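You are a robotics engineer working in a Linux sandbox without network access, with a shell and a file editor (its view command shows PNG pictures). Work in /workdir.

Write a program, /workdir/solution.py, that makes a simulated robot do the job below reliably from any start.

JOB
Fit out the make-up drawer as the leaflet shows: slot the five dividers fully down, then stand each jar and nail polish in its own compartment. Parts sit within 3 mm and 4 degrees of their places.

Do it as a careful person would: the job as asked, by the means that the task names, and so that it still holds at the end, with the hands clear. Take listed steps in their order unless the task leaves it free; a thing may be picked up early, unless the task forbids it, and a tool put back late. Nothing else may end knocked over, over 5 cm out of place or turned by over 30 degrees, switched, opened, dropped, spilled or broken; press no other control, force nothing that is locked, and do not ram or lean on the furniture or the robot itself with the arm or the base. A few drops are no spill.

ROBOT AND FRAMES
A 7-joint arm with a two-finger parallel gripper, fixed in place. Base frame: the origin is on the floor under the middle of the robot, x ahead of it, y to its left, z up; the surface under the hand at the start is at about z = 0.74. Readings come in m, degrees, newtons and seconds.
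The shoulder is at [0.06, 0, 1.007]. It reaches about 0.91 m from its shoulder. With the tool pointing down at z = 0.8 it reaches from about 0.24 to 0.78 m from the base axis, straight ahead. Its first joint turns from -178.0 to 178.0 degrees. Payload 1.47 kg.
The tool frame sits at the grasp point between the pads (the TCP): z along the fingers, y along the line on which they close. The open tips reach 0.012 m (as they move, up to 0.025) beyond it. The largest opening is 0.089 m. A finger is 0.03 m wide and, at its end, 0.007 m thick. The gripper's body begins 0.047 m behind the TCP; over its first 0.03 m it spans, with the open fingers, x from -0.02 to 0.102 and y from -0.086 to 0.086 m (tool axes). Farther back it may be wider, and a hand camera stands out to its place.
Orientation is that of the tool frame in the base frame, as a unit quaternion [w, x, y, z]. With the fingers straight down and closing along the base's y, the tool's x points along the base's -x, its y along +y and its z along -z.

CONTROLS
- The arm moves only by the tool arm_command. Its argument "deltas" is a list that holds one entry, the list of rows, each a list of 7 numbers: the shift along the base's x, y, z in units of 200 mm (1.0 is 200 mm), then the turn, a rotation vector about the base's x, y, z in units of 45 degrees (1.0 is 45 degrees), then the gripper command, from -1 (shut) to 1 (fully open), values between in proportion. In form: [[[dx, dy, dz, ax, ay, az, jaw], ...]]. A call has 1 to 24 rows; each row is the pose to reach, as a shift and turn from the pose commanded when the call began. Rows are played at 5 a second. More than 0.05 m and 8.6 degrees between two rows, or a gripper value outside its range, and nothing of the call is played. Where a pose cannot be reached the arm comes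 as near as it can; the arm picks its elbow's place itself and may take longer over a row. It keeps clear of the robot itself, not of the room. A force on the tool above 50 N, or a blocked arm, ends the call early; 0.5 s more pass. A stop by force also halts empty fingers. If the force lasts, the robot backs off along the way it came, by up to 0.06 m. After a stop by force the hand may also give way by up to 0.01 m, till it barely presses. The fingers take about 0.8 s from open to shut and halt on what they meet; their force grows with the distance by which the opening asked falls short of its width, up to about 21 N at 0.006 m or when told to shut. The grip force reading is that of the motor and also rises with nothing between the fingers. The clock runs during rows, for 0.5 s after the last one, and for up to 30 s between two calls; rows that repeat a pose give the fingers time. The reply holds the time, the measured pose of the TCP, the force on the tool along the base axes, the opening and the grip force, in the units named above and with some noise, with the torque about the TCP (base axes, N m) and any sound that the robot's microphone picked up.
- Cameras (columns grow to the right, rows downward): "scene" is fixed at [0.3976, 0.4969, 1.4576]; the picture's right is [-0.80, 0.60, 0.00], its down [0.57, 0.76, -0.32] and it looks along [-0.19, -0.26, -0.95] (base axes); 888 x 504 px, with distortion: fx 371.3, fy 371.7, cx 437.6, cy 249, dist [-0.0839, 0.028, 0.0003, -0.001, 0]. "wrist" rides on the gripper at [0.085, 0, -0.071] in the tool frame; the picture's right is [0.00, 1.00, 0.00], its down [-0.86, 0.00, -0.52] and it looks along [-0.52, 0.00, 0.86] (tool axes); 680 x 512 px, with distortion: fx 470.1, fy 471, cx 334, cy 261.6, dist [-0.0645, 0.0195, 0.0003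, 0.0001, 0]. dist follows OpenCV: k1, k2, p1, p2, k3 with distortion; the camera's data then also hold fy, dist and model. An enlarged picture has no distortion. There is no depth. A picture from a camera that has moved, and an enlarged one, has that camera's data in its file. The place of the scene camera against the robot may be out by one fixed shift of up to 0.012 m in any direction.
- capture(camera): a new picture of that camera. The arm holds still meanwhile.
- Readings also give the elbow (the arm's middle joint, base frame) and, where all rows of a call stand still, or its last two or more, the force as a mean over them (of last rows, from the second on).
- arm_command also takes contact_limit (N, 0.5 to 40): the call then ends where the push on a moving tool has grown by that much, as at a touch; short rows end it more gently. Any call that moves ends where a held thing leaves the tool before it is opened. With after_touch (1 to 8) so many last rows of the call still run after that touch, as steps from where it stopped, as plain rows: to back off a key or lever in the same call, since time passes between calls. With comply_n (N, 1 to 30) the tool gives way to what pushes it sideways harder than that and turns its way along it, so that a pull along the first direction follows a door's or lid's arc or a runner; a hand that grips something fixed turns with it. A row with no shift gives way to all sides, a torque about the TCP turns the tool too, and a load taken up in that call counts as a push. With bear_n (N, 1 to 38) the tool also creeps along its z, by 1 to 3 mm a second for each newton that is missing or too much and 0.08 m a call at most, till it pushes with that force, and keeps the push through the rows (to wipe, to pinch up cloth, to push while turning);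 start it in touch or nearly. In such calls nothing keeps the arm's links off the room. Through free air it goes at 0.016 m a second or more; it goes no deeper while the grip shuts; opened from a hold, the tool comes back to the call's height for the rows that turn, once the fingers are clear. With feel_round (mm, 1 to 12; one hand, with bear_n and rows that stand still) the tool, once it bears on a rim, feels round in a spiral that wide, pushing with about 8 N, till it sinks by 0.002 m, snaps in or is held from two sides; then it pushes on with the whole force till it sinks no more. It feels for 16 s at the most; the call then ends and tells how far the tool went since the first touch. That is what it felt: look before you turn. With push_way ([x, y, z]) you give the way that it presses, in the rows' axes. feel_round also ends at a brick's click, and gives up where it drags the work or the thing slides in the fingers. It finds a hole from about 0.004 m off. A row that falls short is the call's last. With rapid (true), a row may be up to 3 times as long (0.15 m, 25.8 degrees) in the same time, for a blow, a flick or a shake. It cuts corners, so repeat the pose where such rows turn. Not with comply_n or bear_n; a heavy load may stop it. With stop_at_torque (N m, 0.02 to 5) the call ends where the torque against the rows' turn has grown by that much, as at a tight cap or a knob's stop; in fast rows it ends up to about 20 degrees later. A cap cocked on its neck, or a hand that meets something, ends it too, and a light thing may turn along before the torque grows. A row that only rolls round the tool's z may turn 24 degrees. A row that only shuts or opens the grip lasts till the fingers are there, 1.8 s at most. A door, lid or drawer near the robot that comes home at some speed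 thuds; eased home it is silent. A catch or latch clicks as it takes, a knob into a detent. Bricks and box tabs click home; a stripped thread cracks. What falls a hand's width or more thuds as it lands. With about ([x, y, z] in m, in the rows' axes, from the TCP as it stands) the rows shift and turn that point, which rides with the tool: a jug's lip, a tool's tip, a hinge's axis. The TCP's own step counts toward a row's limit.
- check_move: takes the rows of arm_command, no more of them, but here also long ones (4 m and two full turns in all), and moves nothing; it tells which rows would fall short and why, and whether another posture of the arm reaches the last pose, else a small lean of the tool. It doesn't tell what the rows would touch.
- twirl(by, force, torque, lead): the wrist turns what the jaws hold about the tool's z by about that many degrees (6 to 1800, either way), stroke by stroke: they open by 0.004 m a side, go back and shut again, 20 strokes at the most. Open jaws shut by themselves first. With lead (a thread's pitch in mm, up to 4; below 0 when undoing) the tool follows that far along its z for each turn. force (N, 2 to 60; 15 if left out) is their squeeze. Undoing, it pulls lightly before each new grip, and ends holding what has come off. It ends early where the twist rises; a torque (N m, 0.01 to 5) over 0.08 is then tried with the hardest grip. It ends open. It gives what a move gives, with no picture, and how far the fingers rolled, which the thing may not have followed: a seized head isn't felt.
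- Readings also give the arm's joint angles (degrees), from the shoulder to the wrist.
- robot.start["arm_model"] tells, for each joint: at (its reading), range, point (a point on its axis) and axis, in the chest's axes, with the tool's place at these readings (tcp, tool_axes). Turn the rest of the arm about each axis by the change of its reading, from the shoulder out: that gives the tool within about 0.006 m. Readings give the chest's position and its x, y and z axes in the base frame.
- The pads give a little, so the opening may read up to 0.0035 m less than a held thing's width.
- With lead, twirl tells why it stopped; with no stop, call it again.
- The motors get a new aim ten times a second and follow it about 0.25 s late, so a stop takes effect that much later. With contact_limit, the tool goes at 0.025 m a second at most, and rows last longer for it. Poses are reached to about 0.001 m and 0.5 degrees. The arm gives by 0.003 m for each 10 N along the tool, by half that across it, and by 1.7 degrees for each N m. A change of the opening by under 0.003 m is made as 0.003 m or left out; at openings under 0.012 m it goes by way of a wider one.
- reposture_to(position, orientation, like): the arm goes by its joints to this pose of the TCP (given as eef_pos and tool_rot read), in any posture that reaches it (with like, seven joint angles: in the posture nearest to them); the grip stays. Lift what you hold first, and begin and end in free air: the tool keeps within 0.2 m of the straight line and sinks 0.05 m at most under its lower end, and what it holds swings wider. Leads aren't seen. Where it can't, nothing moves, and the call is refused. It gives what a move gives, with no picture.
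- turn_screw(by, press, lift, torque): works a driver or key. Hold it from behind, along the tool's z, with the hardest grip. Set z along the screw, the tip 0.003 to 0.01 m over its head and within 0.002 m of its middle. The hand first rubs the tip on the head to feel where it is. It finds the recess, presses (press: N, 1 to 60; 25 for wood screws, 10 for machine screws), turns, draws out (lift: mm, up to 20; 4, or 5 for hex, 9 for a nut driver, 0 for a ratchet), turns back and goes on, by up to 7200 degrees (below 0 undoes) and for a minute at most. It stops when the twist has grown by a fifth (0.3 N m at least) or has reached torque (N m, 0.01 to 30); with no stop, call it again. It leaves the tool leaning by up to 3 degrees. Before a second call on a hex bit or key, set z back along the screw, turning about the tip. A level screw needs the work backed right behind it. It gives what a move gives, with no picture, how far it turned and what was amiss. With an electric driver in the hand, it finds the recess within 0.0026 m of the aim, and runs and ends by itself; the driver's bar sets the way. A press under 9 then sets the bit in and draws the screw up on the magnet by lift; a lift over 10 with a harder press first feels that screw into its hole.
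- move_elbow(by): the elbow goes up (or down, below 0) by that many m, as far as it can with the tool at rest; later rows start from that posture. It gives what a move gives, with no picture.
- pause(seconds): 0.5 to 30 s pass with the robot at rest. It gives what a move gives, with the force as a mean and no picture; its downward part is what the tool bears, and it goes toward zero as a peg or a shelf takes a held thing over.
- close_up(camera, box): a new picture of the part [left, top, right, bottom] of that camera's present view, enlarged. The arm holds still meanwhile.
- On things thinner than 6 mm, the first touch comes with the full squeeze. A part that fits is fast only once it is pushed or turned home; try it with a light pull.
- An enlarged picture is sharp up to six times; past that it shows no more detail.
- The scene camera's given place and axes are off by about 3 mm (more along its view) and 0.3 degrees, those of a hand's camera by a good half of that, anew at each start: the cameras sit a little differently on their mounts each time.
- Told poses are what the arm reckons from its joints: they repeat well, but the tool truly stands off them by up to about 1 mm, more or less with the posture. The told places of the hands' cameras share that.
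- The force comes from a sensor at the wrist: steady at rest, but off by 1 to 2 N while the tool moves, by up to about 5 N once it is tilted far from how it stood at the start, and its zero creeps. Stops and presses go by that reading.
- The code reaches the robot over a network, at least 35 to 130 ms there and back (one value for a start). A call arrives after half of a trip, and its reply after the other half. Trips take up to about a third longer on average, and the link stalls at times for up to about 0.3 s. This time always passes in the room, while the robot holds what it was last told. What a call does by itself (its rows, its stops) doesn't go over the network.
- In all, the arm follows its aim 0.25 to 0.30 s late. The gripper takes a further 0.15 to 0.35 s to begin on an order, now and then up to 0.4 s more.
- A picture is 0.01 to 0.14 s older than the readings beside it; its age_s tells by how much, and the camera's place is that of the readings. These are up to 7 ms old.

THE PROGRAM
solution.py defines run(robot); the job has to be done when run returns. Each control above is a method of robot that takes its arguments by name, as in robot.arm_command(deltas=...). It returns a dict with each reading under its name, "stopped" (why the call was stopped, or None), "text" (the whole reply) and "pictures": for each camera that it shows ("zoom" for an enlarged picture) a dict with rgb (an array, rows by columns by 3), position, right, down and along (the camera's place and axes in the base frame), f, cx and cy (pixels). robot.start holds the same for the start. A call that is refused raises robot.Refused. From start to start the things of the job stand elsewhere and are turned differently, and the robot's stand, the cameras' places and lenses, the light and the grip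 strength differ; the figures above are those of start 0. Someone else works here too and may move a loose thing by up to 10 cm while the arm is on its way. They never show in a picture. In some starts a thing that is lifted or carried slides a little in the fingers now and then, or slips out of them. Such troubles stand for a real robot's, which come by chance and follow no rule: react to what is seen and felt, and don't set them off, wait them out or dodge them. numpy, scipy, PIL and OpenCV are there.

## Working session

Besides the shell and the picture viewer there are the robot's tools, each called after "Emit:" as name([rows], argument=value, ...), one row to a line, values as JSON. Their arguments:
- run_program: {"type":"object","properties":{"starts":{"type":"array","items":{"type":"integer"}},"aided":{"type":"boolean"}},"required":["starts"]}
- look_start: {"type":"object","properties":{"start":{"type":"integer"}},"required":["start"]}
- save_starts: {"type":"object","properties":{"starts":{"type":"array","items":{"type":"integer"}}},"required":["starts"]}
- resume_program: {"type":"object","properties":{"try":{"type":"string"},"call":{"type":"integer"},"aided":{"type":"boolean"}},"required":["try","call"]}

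Start 0 reads:
clock: 0.0
eef_pos: [0.0744, 0.413, 1.0829]
tool_rot: [0.0, 0.0, 1.0, 0.0]
force: [0.0, 0.0, 0.0]
torque: [0.0, 0.0, 0.0]
gripper_width: 0.0887
finger_force: 0.0
joint angles: [87.4, -12.7, 0.5, 111.3, 0.1, 81.4, -92.1]
elbow: [0.0588, -0.0129, 1.3042]
chest position: [0.0, 0.0, 1.0069]
chest axes: [[1.0, 0.0, 0.0], [0.0, 1.0, 0.0], [0.0, 0.0, 1.0]]
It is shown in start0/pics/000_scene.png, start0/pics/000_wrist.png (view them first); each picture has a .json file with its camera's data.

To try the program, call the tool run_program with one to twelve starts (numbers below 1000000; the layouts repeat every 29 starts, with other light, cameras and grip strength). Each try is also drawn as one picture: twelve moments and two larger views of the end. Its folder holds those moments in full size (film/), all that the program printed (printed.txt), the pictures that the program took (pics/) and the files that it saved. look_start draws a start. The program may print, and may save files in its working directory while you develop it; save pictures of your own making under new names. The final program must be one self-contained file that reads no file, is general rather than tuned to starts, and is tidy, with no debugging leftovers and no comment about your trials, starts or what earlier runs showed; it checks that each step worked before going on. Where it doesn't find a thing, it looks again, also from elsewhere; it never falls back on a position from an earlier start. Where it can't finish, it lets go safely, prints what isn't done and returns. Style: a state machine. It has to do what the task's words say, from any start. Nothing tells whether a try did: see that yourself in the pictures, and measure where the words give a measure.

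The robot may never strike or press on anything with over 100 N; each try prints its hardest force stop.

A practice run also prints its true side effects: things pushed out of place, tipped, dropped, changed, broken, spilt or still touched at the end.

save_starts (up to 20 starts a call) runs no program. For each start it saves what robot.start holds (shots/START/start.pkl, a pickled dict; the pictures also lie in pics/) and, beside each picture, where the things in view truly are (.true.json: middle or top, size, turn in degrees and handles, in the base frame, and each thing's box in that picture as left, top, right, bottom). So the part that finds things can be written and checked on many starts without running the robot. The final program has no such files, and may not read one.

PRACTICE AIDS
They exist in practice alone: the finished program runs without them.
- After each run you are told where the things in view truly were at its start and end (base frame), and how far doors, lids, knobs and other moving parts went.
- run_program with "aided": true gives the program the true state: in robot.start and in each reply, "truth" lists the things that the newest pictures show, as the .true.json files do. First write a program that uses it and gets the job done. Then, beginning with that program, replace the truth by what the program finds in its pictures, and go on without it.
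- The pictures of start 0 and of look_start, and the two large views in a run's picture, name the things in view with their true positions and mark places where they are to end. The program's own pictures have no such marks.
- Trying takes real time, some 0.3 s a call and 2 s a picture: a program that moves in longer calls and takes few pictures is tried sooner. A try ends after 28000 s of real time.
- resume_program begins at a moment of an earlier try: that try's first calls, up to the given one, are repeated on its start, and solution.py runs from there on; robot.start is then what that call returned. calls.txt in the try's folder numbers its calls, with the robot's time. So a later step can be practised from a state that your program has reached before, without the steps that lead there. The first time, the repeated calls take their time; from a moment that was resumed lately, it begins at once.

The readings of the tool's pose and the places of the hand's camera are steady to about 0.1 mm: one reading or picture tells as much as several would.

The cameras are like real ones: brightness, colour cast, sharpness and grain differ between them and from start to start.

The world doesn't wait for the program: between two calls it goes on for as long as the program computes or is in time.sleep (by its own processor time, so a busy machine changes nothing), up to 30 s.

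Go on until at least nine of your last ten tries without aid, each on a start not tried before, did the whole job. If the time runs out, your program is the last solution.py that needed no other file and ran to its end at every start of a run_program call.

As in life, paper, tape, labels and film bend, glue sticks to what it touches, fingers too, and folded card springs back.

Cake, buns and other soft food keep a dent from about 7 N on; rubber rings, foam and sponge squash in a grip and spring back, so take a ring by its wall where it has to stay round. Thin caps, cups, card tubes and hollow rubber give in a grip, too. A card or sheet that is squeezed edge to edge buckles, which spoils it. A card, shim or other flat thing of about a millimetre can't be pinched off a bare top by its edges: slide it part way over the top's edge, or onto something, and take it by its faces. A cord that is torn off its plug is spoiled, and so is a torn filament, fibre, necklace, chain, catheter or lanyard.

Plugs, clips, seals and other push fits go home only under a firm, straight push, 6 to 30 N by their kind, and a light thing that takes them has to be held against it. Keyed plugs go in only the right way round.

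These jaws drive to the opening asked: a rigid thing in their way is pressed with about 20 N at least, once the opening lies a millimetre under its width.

```bash
cd /workdir && ls -laR . | head -50 && cat start0/pics/*.json; nproc; free -g; python3 -V
```

```text
.:
total 16
drwxr-xr-x  4 agent agent 4096 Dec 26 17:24 .
drwxr-xr-x 22 root  root  4096 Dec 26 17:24 ..
drwxr-xr-x  2 agent agent 4096 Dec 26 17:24 pics
drwxr-xr-x  3 agent agent 4096 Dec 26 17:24 start0

./pics:
total 8
drwxr-xr-x 2 agent agent 4096 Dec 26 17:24 .
drwxr-xr-x 4 agent agent 4096 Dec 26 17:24 ..

./start0:
total 12
drwxr-xr-x 3 agent agent 4096 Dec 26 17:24 .
drwxr-xr-x 4 agent agent 4096 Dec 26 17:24 ..
drwxr-xr-x 2 agent agent 4096 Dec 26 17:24 pics

./start0/pics:
total 1124
drwxr-xr-x 2 agent agent   4096 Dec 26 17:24 .
drwxr-xr-x 3 agent agent   4096 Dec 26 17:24 ..
-rw-r--r-- 1 agent agent    275 Jan  1  1970 000_scene.json
-rw-r--r-- 1 agent agent 708938 Jan  1  1970 000_scene.png
-rw-r--r-- 1 agent agent    274 Jan  1  1970 000_wrist.json
-rw-r--r-- 1 agent agent 420202 Jan  1  1970 000_wrist.png
{"position": [0.3976, 0.4969, 1.4576], "right": [-0.8004, 0.5994, 0.0], "down": [0.5672, 0.7573, -0.3238], "along": [-0.1941, -0.2591, -0.9461], "f": 371.3, "cx": 437.6, "cy": 249.0, "fy": 371.7, "dist": [-0.0839, 0.028, 0.0003, -0.001, 0], "model": "radial", "age_s": 0.027}{"position": [-0.0114, 0.4127, 1.1532], "right": [-0.0013, 1.0, 0.0008], "down": [0.8557, 0.0006, 0.5175], "along": [0.5175, 0.0014, -0.8557], "f": 470.1, "cx": 334.0, "cy": 261.6, "fy": 471.0, "dist": [-0.0645, 0.0195, 0.0003, 0.0001, 0], "model": "radial", "age_s": 0.037}2
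               total        used        free      shared  buff/cache   available
Mem:               3           0           3           0           0           3
Swap:              0           0           0
Python 3.13.15
```

View /workdir/start0/pics/000_scene.png

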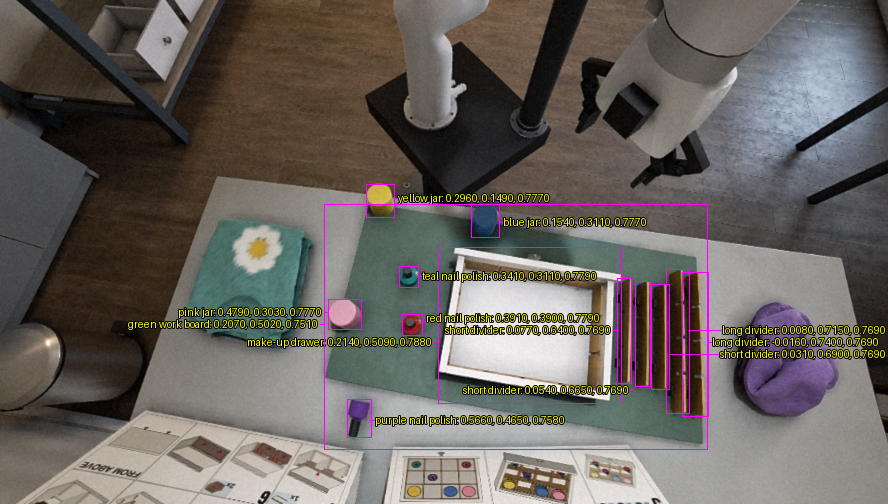

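View /workdir/start0/pics/000_wrist.png

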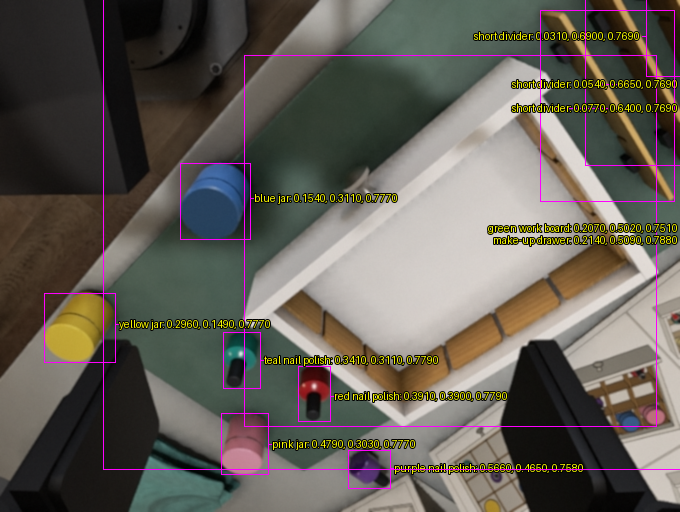

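Emit:
save_starts(starts=[0,1,2,3,4,5,6,7,8,9,10,11,12,13,14])

```text
shots/0: start.pkl, pics/000_scene.true.json, pics/000_wrist.true.json
shots/1: start.pkl, pics/000_scene.true.json, pics/000_wrist.true.json
shots/2: start.pkl, pics/000_scene.true.json, pics/000_wrist.true.json
shots/3: start.pkl, pics/000_scene.true.json, pics/000_wrist.true.json
shots/4: start.pkl, pics/000_scene.true.json, pics/000_wrist.true.json
shots/5: start.pkl, pics/000_scene.true.json, pics/000_wrist.true.json
shots/6: start.pkl, pics/000_scene.true.json, pics/000_wrist.true.json
shots/7: start.pkl, pics/000_scene.true.json, pics/000_wrist.true.json
shots/8: start.pkl, pics/000_scene.true.json, pics/000_wrist.true.json
shots/9: start.pkl, pics/000_scene.true.json, pics/000_wrist.true.json
shots/10: start.pkl, pics/000_scene.true.json, pics/000_wrist.true.json
shots/11: start.pkl, pics/000_scene.true.json, pics/000_wrist.true.json
shots/12: start.pkl, pics/000_scene.true.json, pics/000_wrist.true.json
shots/13: start.pkl, pics/000_scene.true.json, pics/000_wrist.true.json
shots/14: start.pkl, pics/000_scene.true.json, pics/000_wrist.true.json
```

Emit:
look_start(start=1)

```text
clock: 0.0
eef_pos: [0.0602, 0.4202, 1.0701]
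tool_rot: [0.0, 0.0, 1.0, 0.0]
force: [0.0, 0.0, 0.0]
torque: [0.0, 0.0, 0.0]
gripper_width: 0.0888
finger_force: 0.1
joint angles: [89.8, -11.5, 0.1, 112.2, 0.0, 79.2, -90.1]
elbow: [0.0601, -0.0068, 1.3051]
chest position: [-0.0, 0.0, 1.0071]
chest axes: [[1.0, 0.0, 0.0], [0.0, 1.0, 0.0], [0.0, 0.0, 1.0]]
pictures: runs/002_start1/pics/000_scene.png, runs/002_start1/pics/000_wrist.png
```

```bash
cd /workdir && ls -R shots/0 runs; cat shots/0/pics/000_scene.true.json; echo; python3 -c "
import pickle
s=pickle.load(open('shots/0/start.pkl','rb'))
for k,v in s.items():
    if k=='pictures':
        for c,p in v.items(): print(c,{a:(b.shape if hasattr(b,'shape') else b) for a,b in p.items()})
    else: print(k,v)
"; pip list 2>/dev/null
```

```text
runs:
002_start1

runs/002_start1:
pics

runs/002_start1/pics:
000_scene.json
000_scene.png
000_wrist.json
000_wrist.png

shots/0:
pics
start.pkl

shots/0/pics:
000_scene.json
000_scene.png
000_scene.true.json
000_wrist.json
000_wrist.png
000_wrist.true.json
{"time_s": 0.0, "things": [{"name": "make-up drawer", "centre": [0.214, 0.509, 0.788], "size": [0.304, 0.243, 0.078], "yaw": -47.0, "tilt": 0, "foot_top_z": [0.749, 0.827], "box": [438, 247, 621, 403]}, {"name": "long divider", "centre": [-0.016, 0.74, 0.769], "size": [0.263, 0.004, 0.04], "yaw": 43.0, "tilt": 0, "foot_top_z": [0.749, 0.789], "box": [682, 272, 708, 416]}, {"name": "long divider", "centre": [0.008, 0.715, 0.769], "size": [0.263, 0.004, 0.04], "yaw": 43.0, "tilt": 0, "foot_top_z": [0.749, 0.789], "box": [666, 269, 689, 413]}, {"name": "short divider", "centre": [0.031, 0.69, 0.769], "size": [0.193, 0.004, 0.04], "yaw": 43.0, "tilt": 0, "foot_top_z": [0.749, 0.789], "box": [651, 284, 669, 389]}, {"name": "short divider", "centre": [0.054, 0.665, 0.769], "size":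 [0.193, 0.004, 0.04], "yaw": 43.0, "tilt": 0, "foot_top_z": [0.749, 0.789], "box": [635, 281, 650, 386]}, {"name": "short divider", "centre": [0.077, 0.64, 0.769], "size": [0.193, 0.004, 0.04], "yaw": 43.0, "tilt": 0, "foot_top_z": [0.749, 0.789], "box": [617, 278, 631, 383]}, {"name": "pink jar", "centre": [0.479, 0.303, 0.777], "size": [0.049, 0.049, 0.056], "yaw": 40.0, "tilt": 0, "foot_top_z": [0.749, 0.805], "box": [328, 299, 361, 329]}, {"name": "blue jar", "centre": [0.154, 0.311, 0.777], "size": [0.049, 0.049, 0.056], "yaw": -79.0, "tilt": 0, "foot_top_z": [0.749, 0.805], "box": [471, 204, 499, 237]}, {"name": "yellow jar", "centre": [0.296, 0.149, 0.777], "size": [0.049, 0.049, 0.056], "yaw": 49.0, "tilt": 0, "foot_top_z": [0.749, 0.805], "box": [366, 184, 394, 217]}, {"name": "red nail polish", "centre": [0.391, 0.39, 0.779], "size": [0.036, 0.036, 0.061], "yaw": 173.0, "tilt": 0, "foot_top_z": [0.749, 0.81], "box": [402, 314, 422, 335]}, {"name": "purple nail polish", "centre": [0.566, 0.465, 0.758], "size": [0.036, 0.036, 0.061], "yaw": -48.0, "tilt": 90, "foot_top_z": [0.733, 0.783], "box": [347, 399, 371, 437]}, {"name": "teal nail polish", "centre": [0.341, 0.311, 0.779], "size": [0.036, 0.036, 0.061], "yaw": 175.0, "tilt": 0, "foot_top_z": [0.749, 0.81], "box": [399, 266, 418, 287]}, {"name": "green work board", "centre": [0.207, 0.502, 0.751], "size": [0.7, 0.36, 0.023], "yaw": -47.0, "tilt": 0, "foot_top_z": [0.74, 0.763], "box": [324, 204, 707, 449]}]}
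stopped None
text clock: 0.0
eef_pos: [0.0744, 0.413, 1.0829]
tool_rot: [0.0, 0.0, 1.0, 0.0]
force: [0.0, 0.0, 0.0]
torque: [0.0, 0.0, 0.0]
gripper_width: 0.0887
finger_force: 0.0
joint angles: [87.4, -12.7, 0.5, 111.3, 0.1, 81.4, -92.1]
elbow: [0.0588, -0.0129, 1.3042]
chest position: [0.0, 0.0, 1.0069]
chest axes: [[1.0, 0.0, 0.0], [0.0, 1.0, 0.0], [0.0, 0.0, 1.0]]
clock 0.0
eef_pos [0.0744, 0.413, 1.0829]
tool_rot [0.0, 0.0, 1.0, 0.0]
force [0.0, 0.0, 0.0]
torque [0.0, 0.0, 0.0]
gripper_width 0.0887
finger_force 0.0
joint angles [87.4, -12.7, 0.5, 111.3, 0.1, 81.4, -92.1]
elbow [0.0588, -0.0129, 1.3042]
chest position [0.0, 0.0, 1.0069]
chest axes [[1.0, 0.0, 0.0], [0.0, 1.0, 0.0], [0.0, 0.0, 1.0]]
scene {'position': (3,), 'right': (3,), 'down': (3,), 'along': (3,), 'f': 371.3, 'cx': 437.6, 'cy': 249.0, 'fy': 371.7, 'dist': (5,), 'model': 'radial', 'age_s': 0.027, 'rgb': (504, 888, 3)}
wrist {'position': (3,), 'right': (3,), 'down': (3,), 'along': (3,), 'f': 470.1, 'cx': 334.0, 'cy': 261.6, 'fy': 471.0, 'dist': (5,), 'model': 'radial', 'age_s': 0.037, 'rgb': (512, 680, 3)}
arm_model {'at': [87.4, -12.68, 0.53, 111.29, 0.11, 81.42, -92.11], 'range': [[-175.0, 175.0], [-116.0, 118.0], [-175.0, 175.0], [-3.0, 181.0], [-175.0, 175.0], [-95.0, 178.0], [-175.0, 175.0]], 'point': [[0.06, 0.0, 0.0], [0.06, 0.0, 0.0], [0.0571, -0.0643, 0.2859], [0.0589, -0.0131, 0.2974], [0.0716, 0.3369, 0.3228], [0.0716, 0.3369, 0.3228], [0.0744, 0.4128, 0.2257]], 'axis': [[0.0, 0.0, 1.0], [-0.999, 0.0454, 0.0], [-0.01, -0.2193, 0.9756], [-0.9993, 0.0364, -0.002], [0.0362, 0.9881, -0.1496], [-0.9993, 0.0366, -0.0001], [0.0001, -0.0004, -1.0]], 'slides': [False, False, False, False, False, False, False], 'tcp': [0.0744, 0.4128, 0.0759], 'tool_axes': [[-1.0, -0.0001, -0.0001], [-0.0001, 1.0, -0.0004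], [0.0001, -0.0004, -1.0]]}
```

View /workdir/runs/002_start1/pics/000_scene.png

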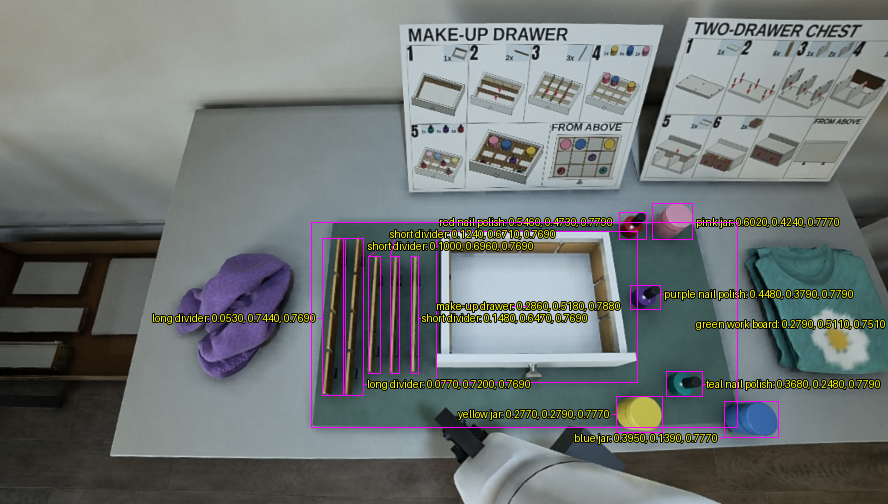

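Emit:
save_starts(starts=[15,16,17,18,19,20,21,22,23,24,25,26,27,28])

```text
shots/15: start.pkl, pics/000_scene.true.json, pics/000_wrist.true.json
shots/16: start.pkl, pics/000_scene.true.json, pics/000_wrist.true.json
shots/17: start.pkl, pics/000_scene.true.json, pics/000_wrist.true.json
shots/18: start.pkl, pics/000_scene.true.json, pics/000_wrist.true.json
shots/19: start.pkl, pics/000_scene.true.json, pics/000_wrist.true.json
shots/20: start.pkl, pics/000_scene.true.json, pics/000_wrist.true.json
shots/21: start.pkl, pics/000_scene.true.json, pics/000_wrist.true.json
shots/22: start.pkl, pics/000_scene.true.json, pics/000_wrist.true.json
shots/23: start.pkl, pics/000_scene.true.json, pics/000_wrist.true.json
shots/24: start.pkl, pics/000_scene.true.json, pics/000_wrist.true.json
shots/25: start.pkl, pics/000_scene.true.json, pics/000_wrist.true.json
shots/26: start.pkl, pics/000_scene.true.json, pics/000_wrist.true.json
shots/27: start.pkl, pics/000_scene.true.json, pics/000_wrist.true.json
shots/28: start.pkl, pics/000_scene.true.json, pics/000_wrist.true.json
```

```bash
cd /workdir && mkdir -p dev && cat > dev/mont.py <<'E'
import sys, pickle, numpy as np, cv2
def mont(ims, cols):
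    h=max(i.shape[0] for i in ims); w=max(i.shape[1] for i in ims)
    rows=(len(ims)+cols-1)//cols
    M=np.zeros((rows*h,cols*w,3),np.uint8)
    for k,i in enumerate(ims):
        M[(k//cols)*h:(k//cols)*h+i.shape[0],(k%cols)*w:(k%cols)*w+i.shape[1]]=i
    return M
if __name__=='__main__':
  for g in range(5):
    ims=[]
    for s in range(g*6,min(29,g*6+6)):
        d=pickle.load(open(f'shots/{s}/start.pkl','rb'))
        im=d['pictures']['scene']['rgb'][:,:,::-1].copy()
        cv2.putText(im,str(s),(5,30),0,1,(0,0,255),2)
        ims.append(im)
    cv2.imwrite(f'dev/m{g}.png',mont(ims,2))
E
python3 dev/mont.py; python3 -c "
import cv2,scipy,numpy;print(cv2.__version__,scipy.__version__,numpy.__version__)
import pickle,json,numpy as np
for s in range(29):
    d=pickle.load(open(f'shots/{s}/start.pkl','rb'))
    p=d['pictures']['scene'];w=d['pictures']['wrist']
    t=json.load(open(f'shots/{s}/pics/000_scene.true.json'))['things']
    dr=[x for x in t if x['name']=='make-up drawer']
    print(s,d['eef_pos'],d['chest position'],p['position'],p['along'],p['f'],p['rgb'].shape,w['f'],w['rgb'].shape,[(x['centre'],x['size'],x['yaw']) for x in dr],len(t))
"
```

```text
4.12.0 1.16.1 2.3.5
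0 [0.0744, 0.413, 1.0829] [0.0, 0.0, 1.0069] [0.3976 0.4969 1.4576] [-0.1941 -0.2591 -0.9461] 371.3 (504, 888, 3) 470.1 (512, 680, 3) [([0.214, 0.509, 0.788], [0.304, 0.243, 0.078], -47.0)] 13
1 [0.0602, 0.4202, 1.0701] [-0.0, 0.0, 1.0071] [0.0532 0.5031 1.4578] [ 0.2684  0.2587 -0.9279] 416.7 (504, 888, 3) 470.1 (512, 680, 3) [([0.286, 0.518, 0.788], [0.304, 0.243, 0.078], -46.0)] 13
2 [0.2137, 0.4659, 1.0612] [0.0, -0.0002, 1.0068] [ 0.4042 -0.6413  1.4618] [ 0.3444  0.7216 -0.6006] 327.3 (504, 888, 3) 470.1 (512, 680, 3) [([0.292, 0.442, 0.788], [0.304, 0.243, 0.078], -45.0)] 14
3 [0.322, 0.3692, 1.0161] [0.0001, -0.0001, 1.0069] [0.4002 0.6443 1.2984] [ 0.0217 -0.4717 -0.8815] 306.2 (504, 888, 3) 470.1 (512, 680, 3) [([0.29, 0.431, 0.788], [0.304, 0.243, 0.078], -45.0)] 14
4 [0.3003, 0.4097, 1.0941] [-0.0, 0.0002, 1.0069] [0.3968 0.6439 1.2992] [-0.2744 -0.5048 -0.8185] 348.2 (504, 888, 3) 470.1 (512, 680, 3) [([0.344, 0.436, 0.788], [0.304, 0.243, 0.078], -43.0)] 13
5 [0.418, 0.3322, 1.0113] [-0.0002, -0.0001, 1.0071] [0.0555 0.4991 1.2983] [ 0.4537 -0.0745 -0.888 ] 314.6 (504, 888, 3) 470.1 (512, 680, 3) [([0.305, 0.439, 0.788], [0.304, 0.243, 0.078], -44.0)] 15
6 [0.4205, 0.1897, 1.1077] [0.0001, -0.0, 1.007] [0.396  0.6447 1.459 ] [-0.3301 -0.4391 -0.8356] 415.3 (504, 888, 3) 470.1 (512, 680, 3) [([0.346, 0.443, 0.788], [0.304, 0.243, 0.078], -45.0)] 13
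7 [0.2111, 0.4455, 1.0847] [0.0002, -0.0, 1.0071] [0.3967 0.6465 1.458 ] [-0.2752 -0.2978 -0.9141] 455.4 (504, 888, 3) 470.1 (512, 680, 3) [([0.498, 0.262, 0.788], [0.304, 0.243, 0.078], -89.0)] 12
8 [0.4102, 0.2145, 1.071] [0.0001, 0.0001, 1.0068] [ 0.2278 -0.493   1.463 ] [ 0.6492  0.5784 -0.4939] 392.7 (504, 888, 3) 470.1 (512, 680, 3) [([0.51, 0.3, 0.788], [0.304, 0.243, 0.078], -90.0)] 13
9 [0.2927, 0.3507, 1.0137] [0.0001, 0.0, 1.0068] [0.3994 0.6442 1.2985] [-0.0505 -0.4809 -0.8753] 345.0 (504, 888, 3) 470.1 (512, 680, 3) [([0.29, 0.502, 0.788], [0.304, 0.243, 0.078], -45.0)] 13
10 [0.3095, 0.3972, 1.0415] [0.0, 0.0, 1.007] [0.0517 0.6453 1.2981] [ 0.143  -0.3946 -0.9077] 293.5 (504, 888, 3) 470.1 (512, 680, 3) [([0.234, 0.488, 0.788], [0.304, 0.243, 0.078], -42.0)] 13
11 [0.366, 0.1392, 1.1112] [0.0001, -0.0, 1.007] [0.0534 0.4973 1.4578] [ 0.2829 -0.2265 -0.932 ] 293.5 (504, 888, 3) 470.1 (512, 680, 3) [([0.234, 0.551, 0.788], [0.304, 0.243, 0.078], -44.0)] 13
12 [0.3811, 0.0896, 1.0692] [0.0001, 0.0001, 1.0069] [0.0566 0.4992 1.459 ] [ 0.5505 -0.0669 -0.8321] 359.7 (504, 888, 3) 470.1 (512, 680, 3) [([0.354, 0.377, 0.788], [0.304, 0.243, 0.078], -46.0)] 13
13 [0.3807, 0.088, 1.0915] [-0.0002, 0.0, 1.007] [0.055  0.6458 1.459 ] [ 0.4108 -0.3564 -0.8392] 336.6 (504, 888, 3) 470.1 (512, 680, 3) [([0.271, 0.46, 0.788], [0.304, 0.243, 0.078], -47.0)] 14
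14 [0.3321, 0.1477, 1.0913] [0.0002, -0.0001, 1.0069] [0.2212 0.5017 1.4572] [ 0.0993  0.1426 -0.9848] 293.5 (504, 888, 3) 470.1 (512, 680, 3) [([0.263, 0.523, 0.788], [0.304, 0.243, 0.078], -45.0)] 13
15 [-0.0689, 0.3925, 1.0678] [-0.0, 0.0, 1.0068] [0.2181 0.4973 1.4575] [-0.1596 -0.2276 -0.9606] 414.8 (504, 888, 3) 470.1 (512, 680, 3) [([0.207, 0.511, 0.788], [0.304, 0.243, 0.078], -43.0)] 13
16 [0.383, 0.3723, 1.0636] [-0.0001, 0.0001, 1.0068] [0.0563 0.4986 1.2989] [ 0.5247 -0.1206 -0.8427] 315.0 (504, 888, 3) 470.1 (512, 680, 3) [([0.352, 0.37, 0.788], [0.304, 0.243, 0.078], -46.0)] 14
17 [0.1915, 0.3865, 1.0667] [0.0001, 0.0001, 1.007] [0.2184 0.6447 1.2984] [-0.1328 -0.443  -0.8866] 317.9 (504, 888, 3) 470.1 (512, 680, 3) [([0.311, 0.486, 0.788], [0.304, 0.243, 0.078], -47.0)] 13
18 [0.3945, 0.2334, 1.1075] [0.0, 0.0002, 1.007] [0.0555 0.4994 1.4584] [ 0.4611 -0.0454 -0.8862] 406.2 (504, 888, 3) 470.1 (512, 680, 3) [([0.331, 0.457, 0.788], [0.304, 0.243, 0.078], -45.0)] 13
19 [0.4516, 0.2357, 1.0222] [-0.0001, -0.0001, 1.0071] [0.3992 0.498  1.4572] [-0.0612 -0.1691 -0.9837] 385.8 (504, 888, 3) 470.1 (512, 680, 3) [([0.232, 0.504, 0.788], [0.304, 0.243, 0.078], -45.0)] 16
20 [0.3955, 0.3523, 1.0739] [0.0, -0.0, 1.007] [0.0553 0.4994 1.2982] [ 0.4421 -0.0553 -0.8952] 293.5 (504, 888, 3) 470.1 (512, 680, 3) [([0.283, 0.429, 0.788], [0.304, 0.243, 0.078], -46.0)] 14
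21 [0.2731, 0.4083, 1.0447] [-0.0001, 0.0001, 1.0069] [ 0.4055 -0.4925  1.4613] [ 0.4564  0.624  -0.6343] 335.7 (504, 888, 3) 470.1 (512, 680, 3) [([0.197, 0.534, 0.788], [0.304, 0.243, 0.078], -44.0)] 14
22 [0.3375, 0.1335, 1.0473] [-0.0002, 0.0, 1.007] [0.0552 0.4966 1.2988] [ 0.4379 -0.2842 -0.8529] 293.5 (504, 888, 3) 470.1 (512, 680, 3) [([0.37, 0.483, 0.788], [0.304, 0.243, 0.078], -47.0)] 12
23 [0.3721, 0.2281, 1.0946] [0.0, -0.0001, 1.0071] [0.0534 0.4967 1.458 ] [ 0.2891 -0.2706 -0.9183] 293.5 (504, 888, 3) 470.1 (512, 680, 3) [([0.184, 0.538, 0.788], [0.304, 0.243, 0.078], -46.0)] 14
24 [0.4415, 0.3008, 1.0432] [-0.0001, -0.0001, 1.0069] [0.0552 0.6502 1.4582] [ 0.43    0.0209 -0.9026] 350.7 (504, 888, 3) 470.1 (512, 680, 3) [([0.255, 0.467, 0.788], [0.304, 0.243, 0.078], -45.0)] 15
25 [0.4684, 0.2545, 1.078] [-0.0001, -0.0001, 1.007] [0.2216 0.6457 1.4579] [ 0.1256 -0.3576 -0.9254] 332.4 (504, 888, 3) 470.1 (512, 680, 3) [([0.216, 0.506, 0.788], [0.304, 0.243, 0.078], -42.0)] 14
26 [0.1305, 0.515, 1.0272] [-0.0, -0.0, 1.0069] [0.4006 0.4977 1.4572] [ 0.0472 -0.1881 -0.981 ] 353.4 (504, 888, 3) 470.1 (512, 680, 3) [([0.336, 0.458, 0.788], [0.304, 0.243, 0.078], -44.0)] 14
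27 [0.391, 0.3647, 1.0528] [0.0001, -0.0, 1.007] [0.0512 0.646  1.4577] [ 0.093  -0.3359 -0.9373] 337.8 (504, 888, 3) 470.1 (512, 680, 3) [([0.227, 0.491, 0.788], [0.304, 0.243, 0.078], -45.0)] 15
28 [0.1841, 0.3531, 1.0707] [-0.0001, 0.0, 1.0071] [0.3964 0.4948 1.2988] [-0.3004 -0.4313 -0.8507] 311.6 (504, 888, 3) 470.1 (512, 680, 3) [([0.238, 0.486, 0.788], [0.304, 0.243, 0.078], -46.0)] 13
```

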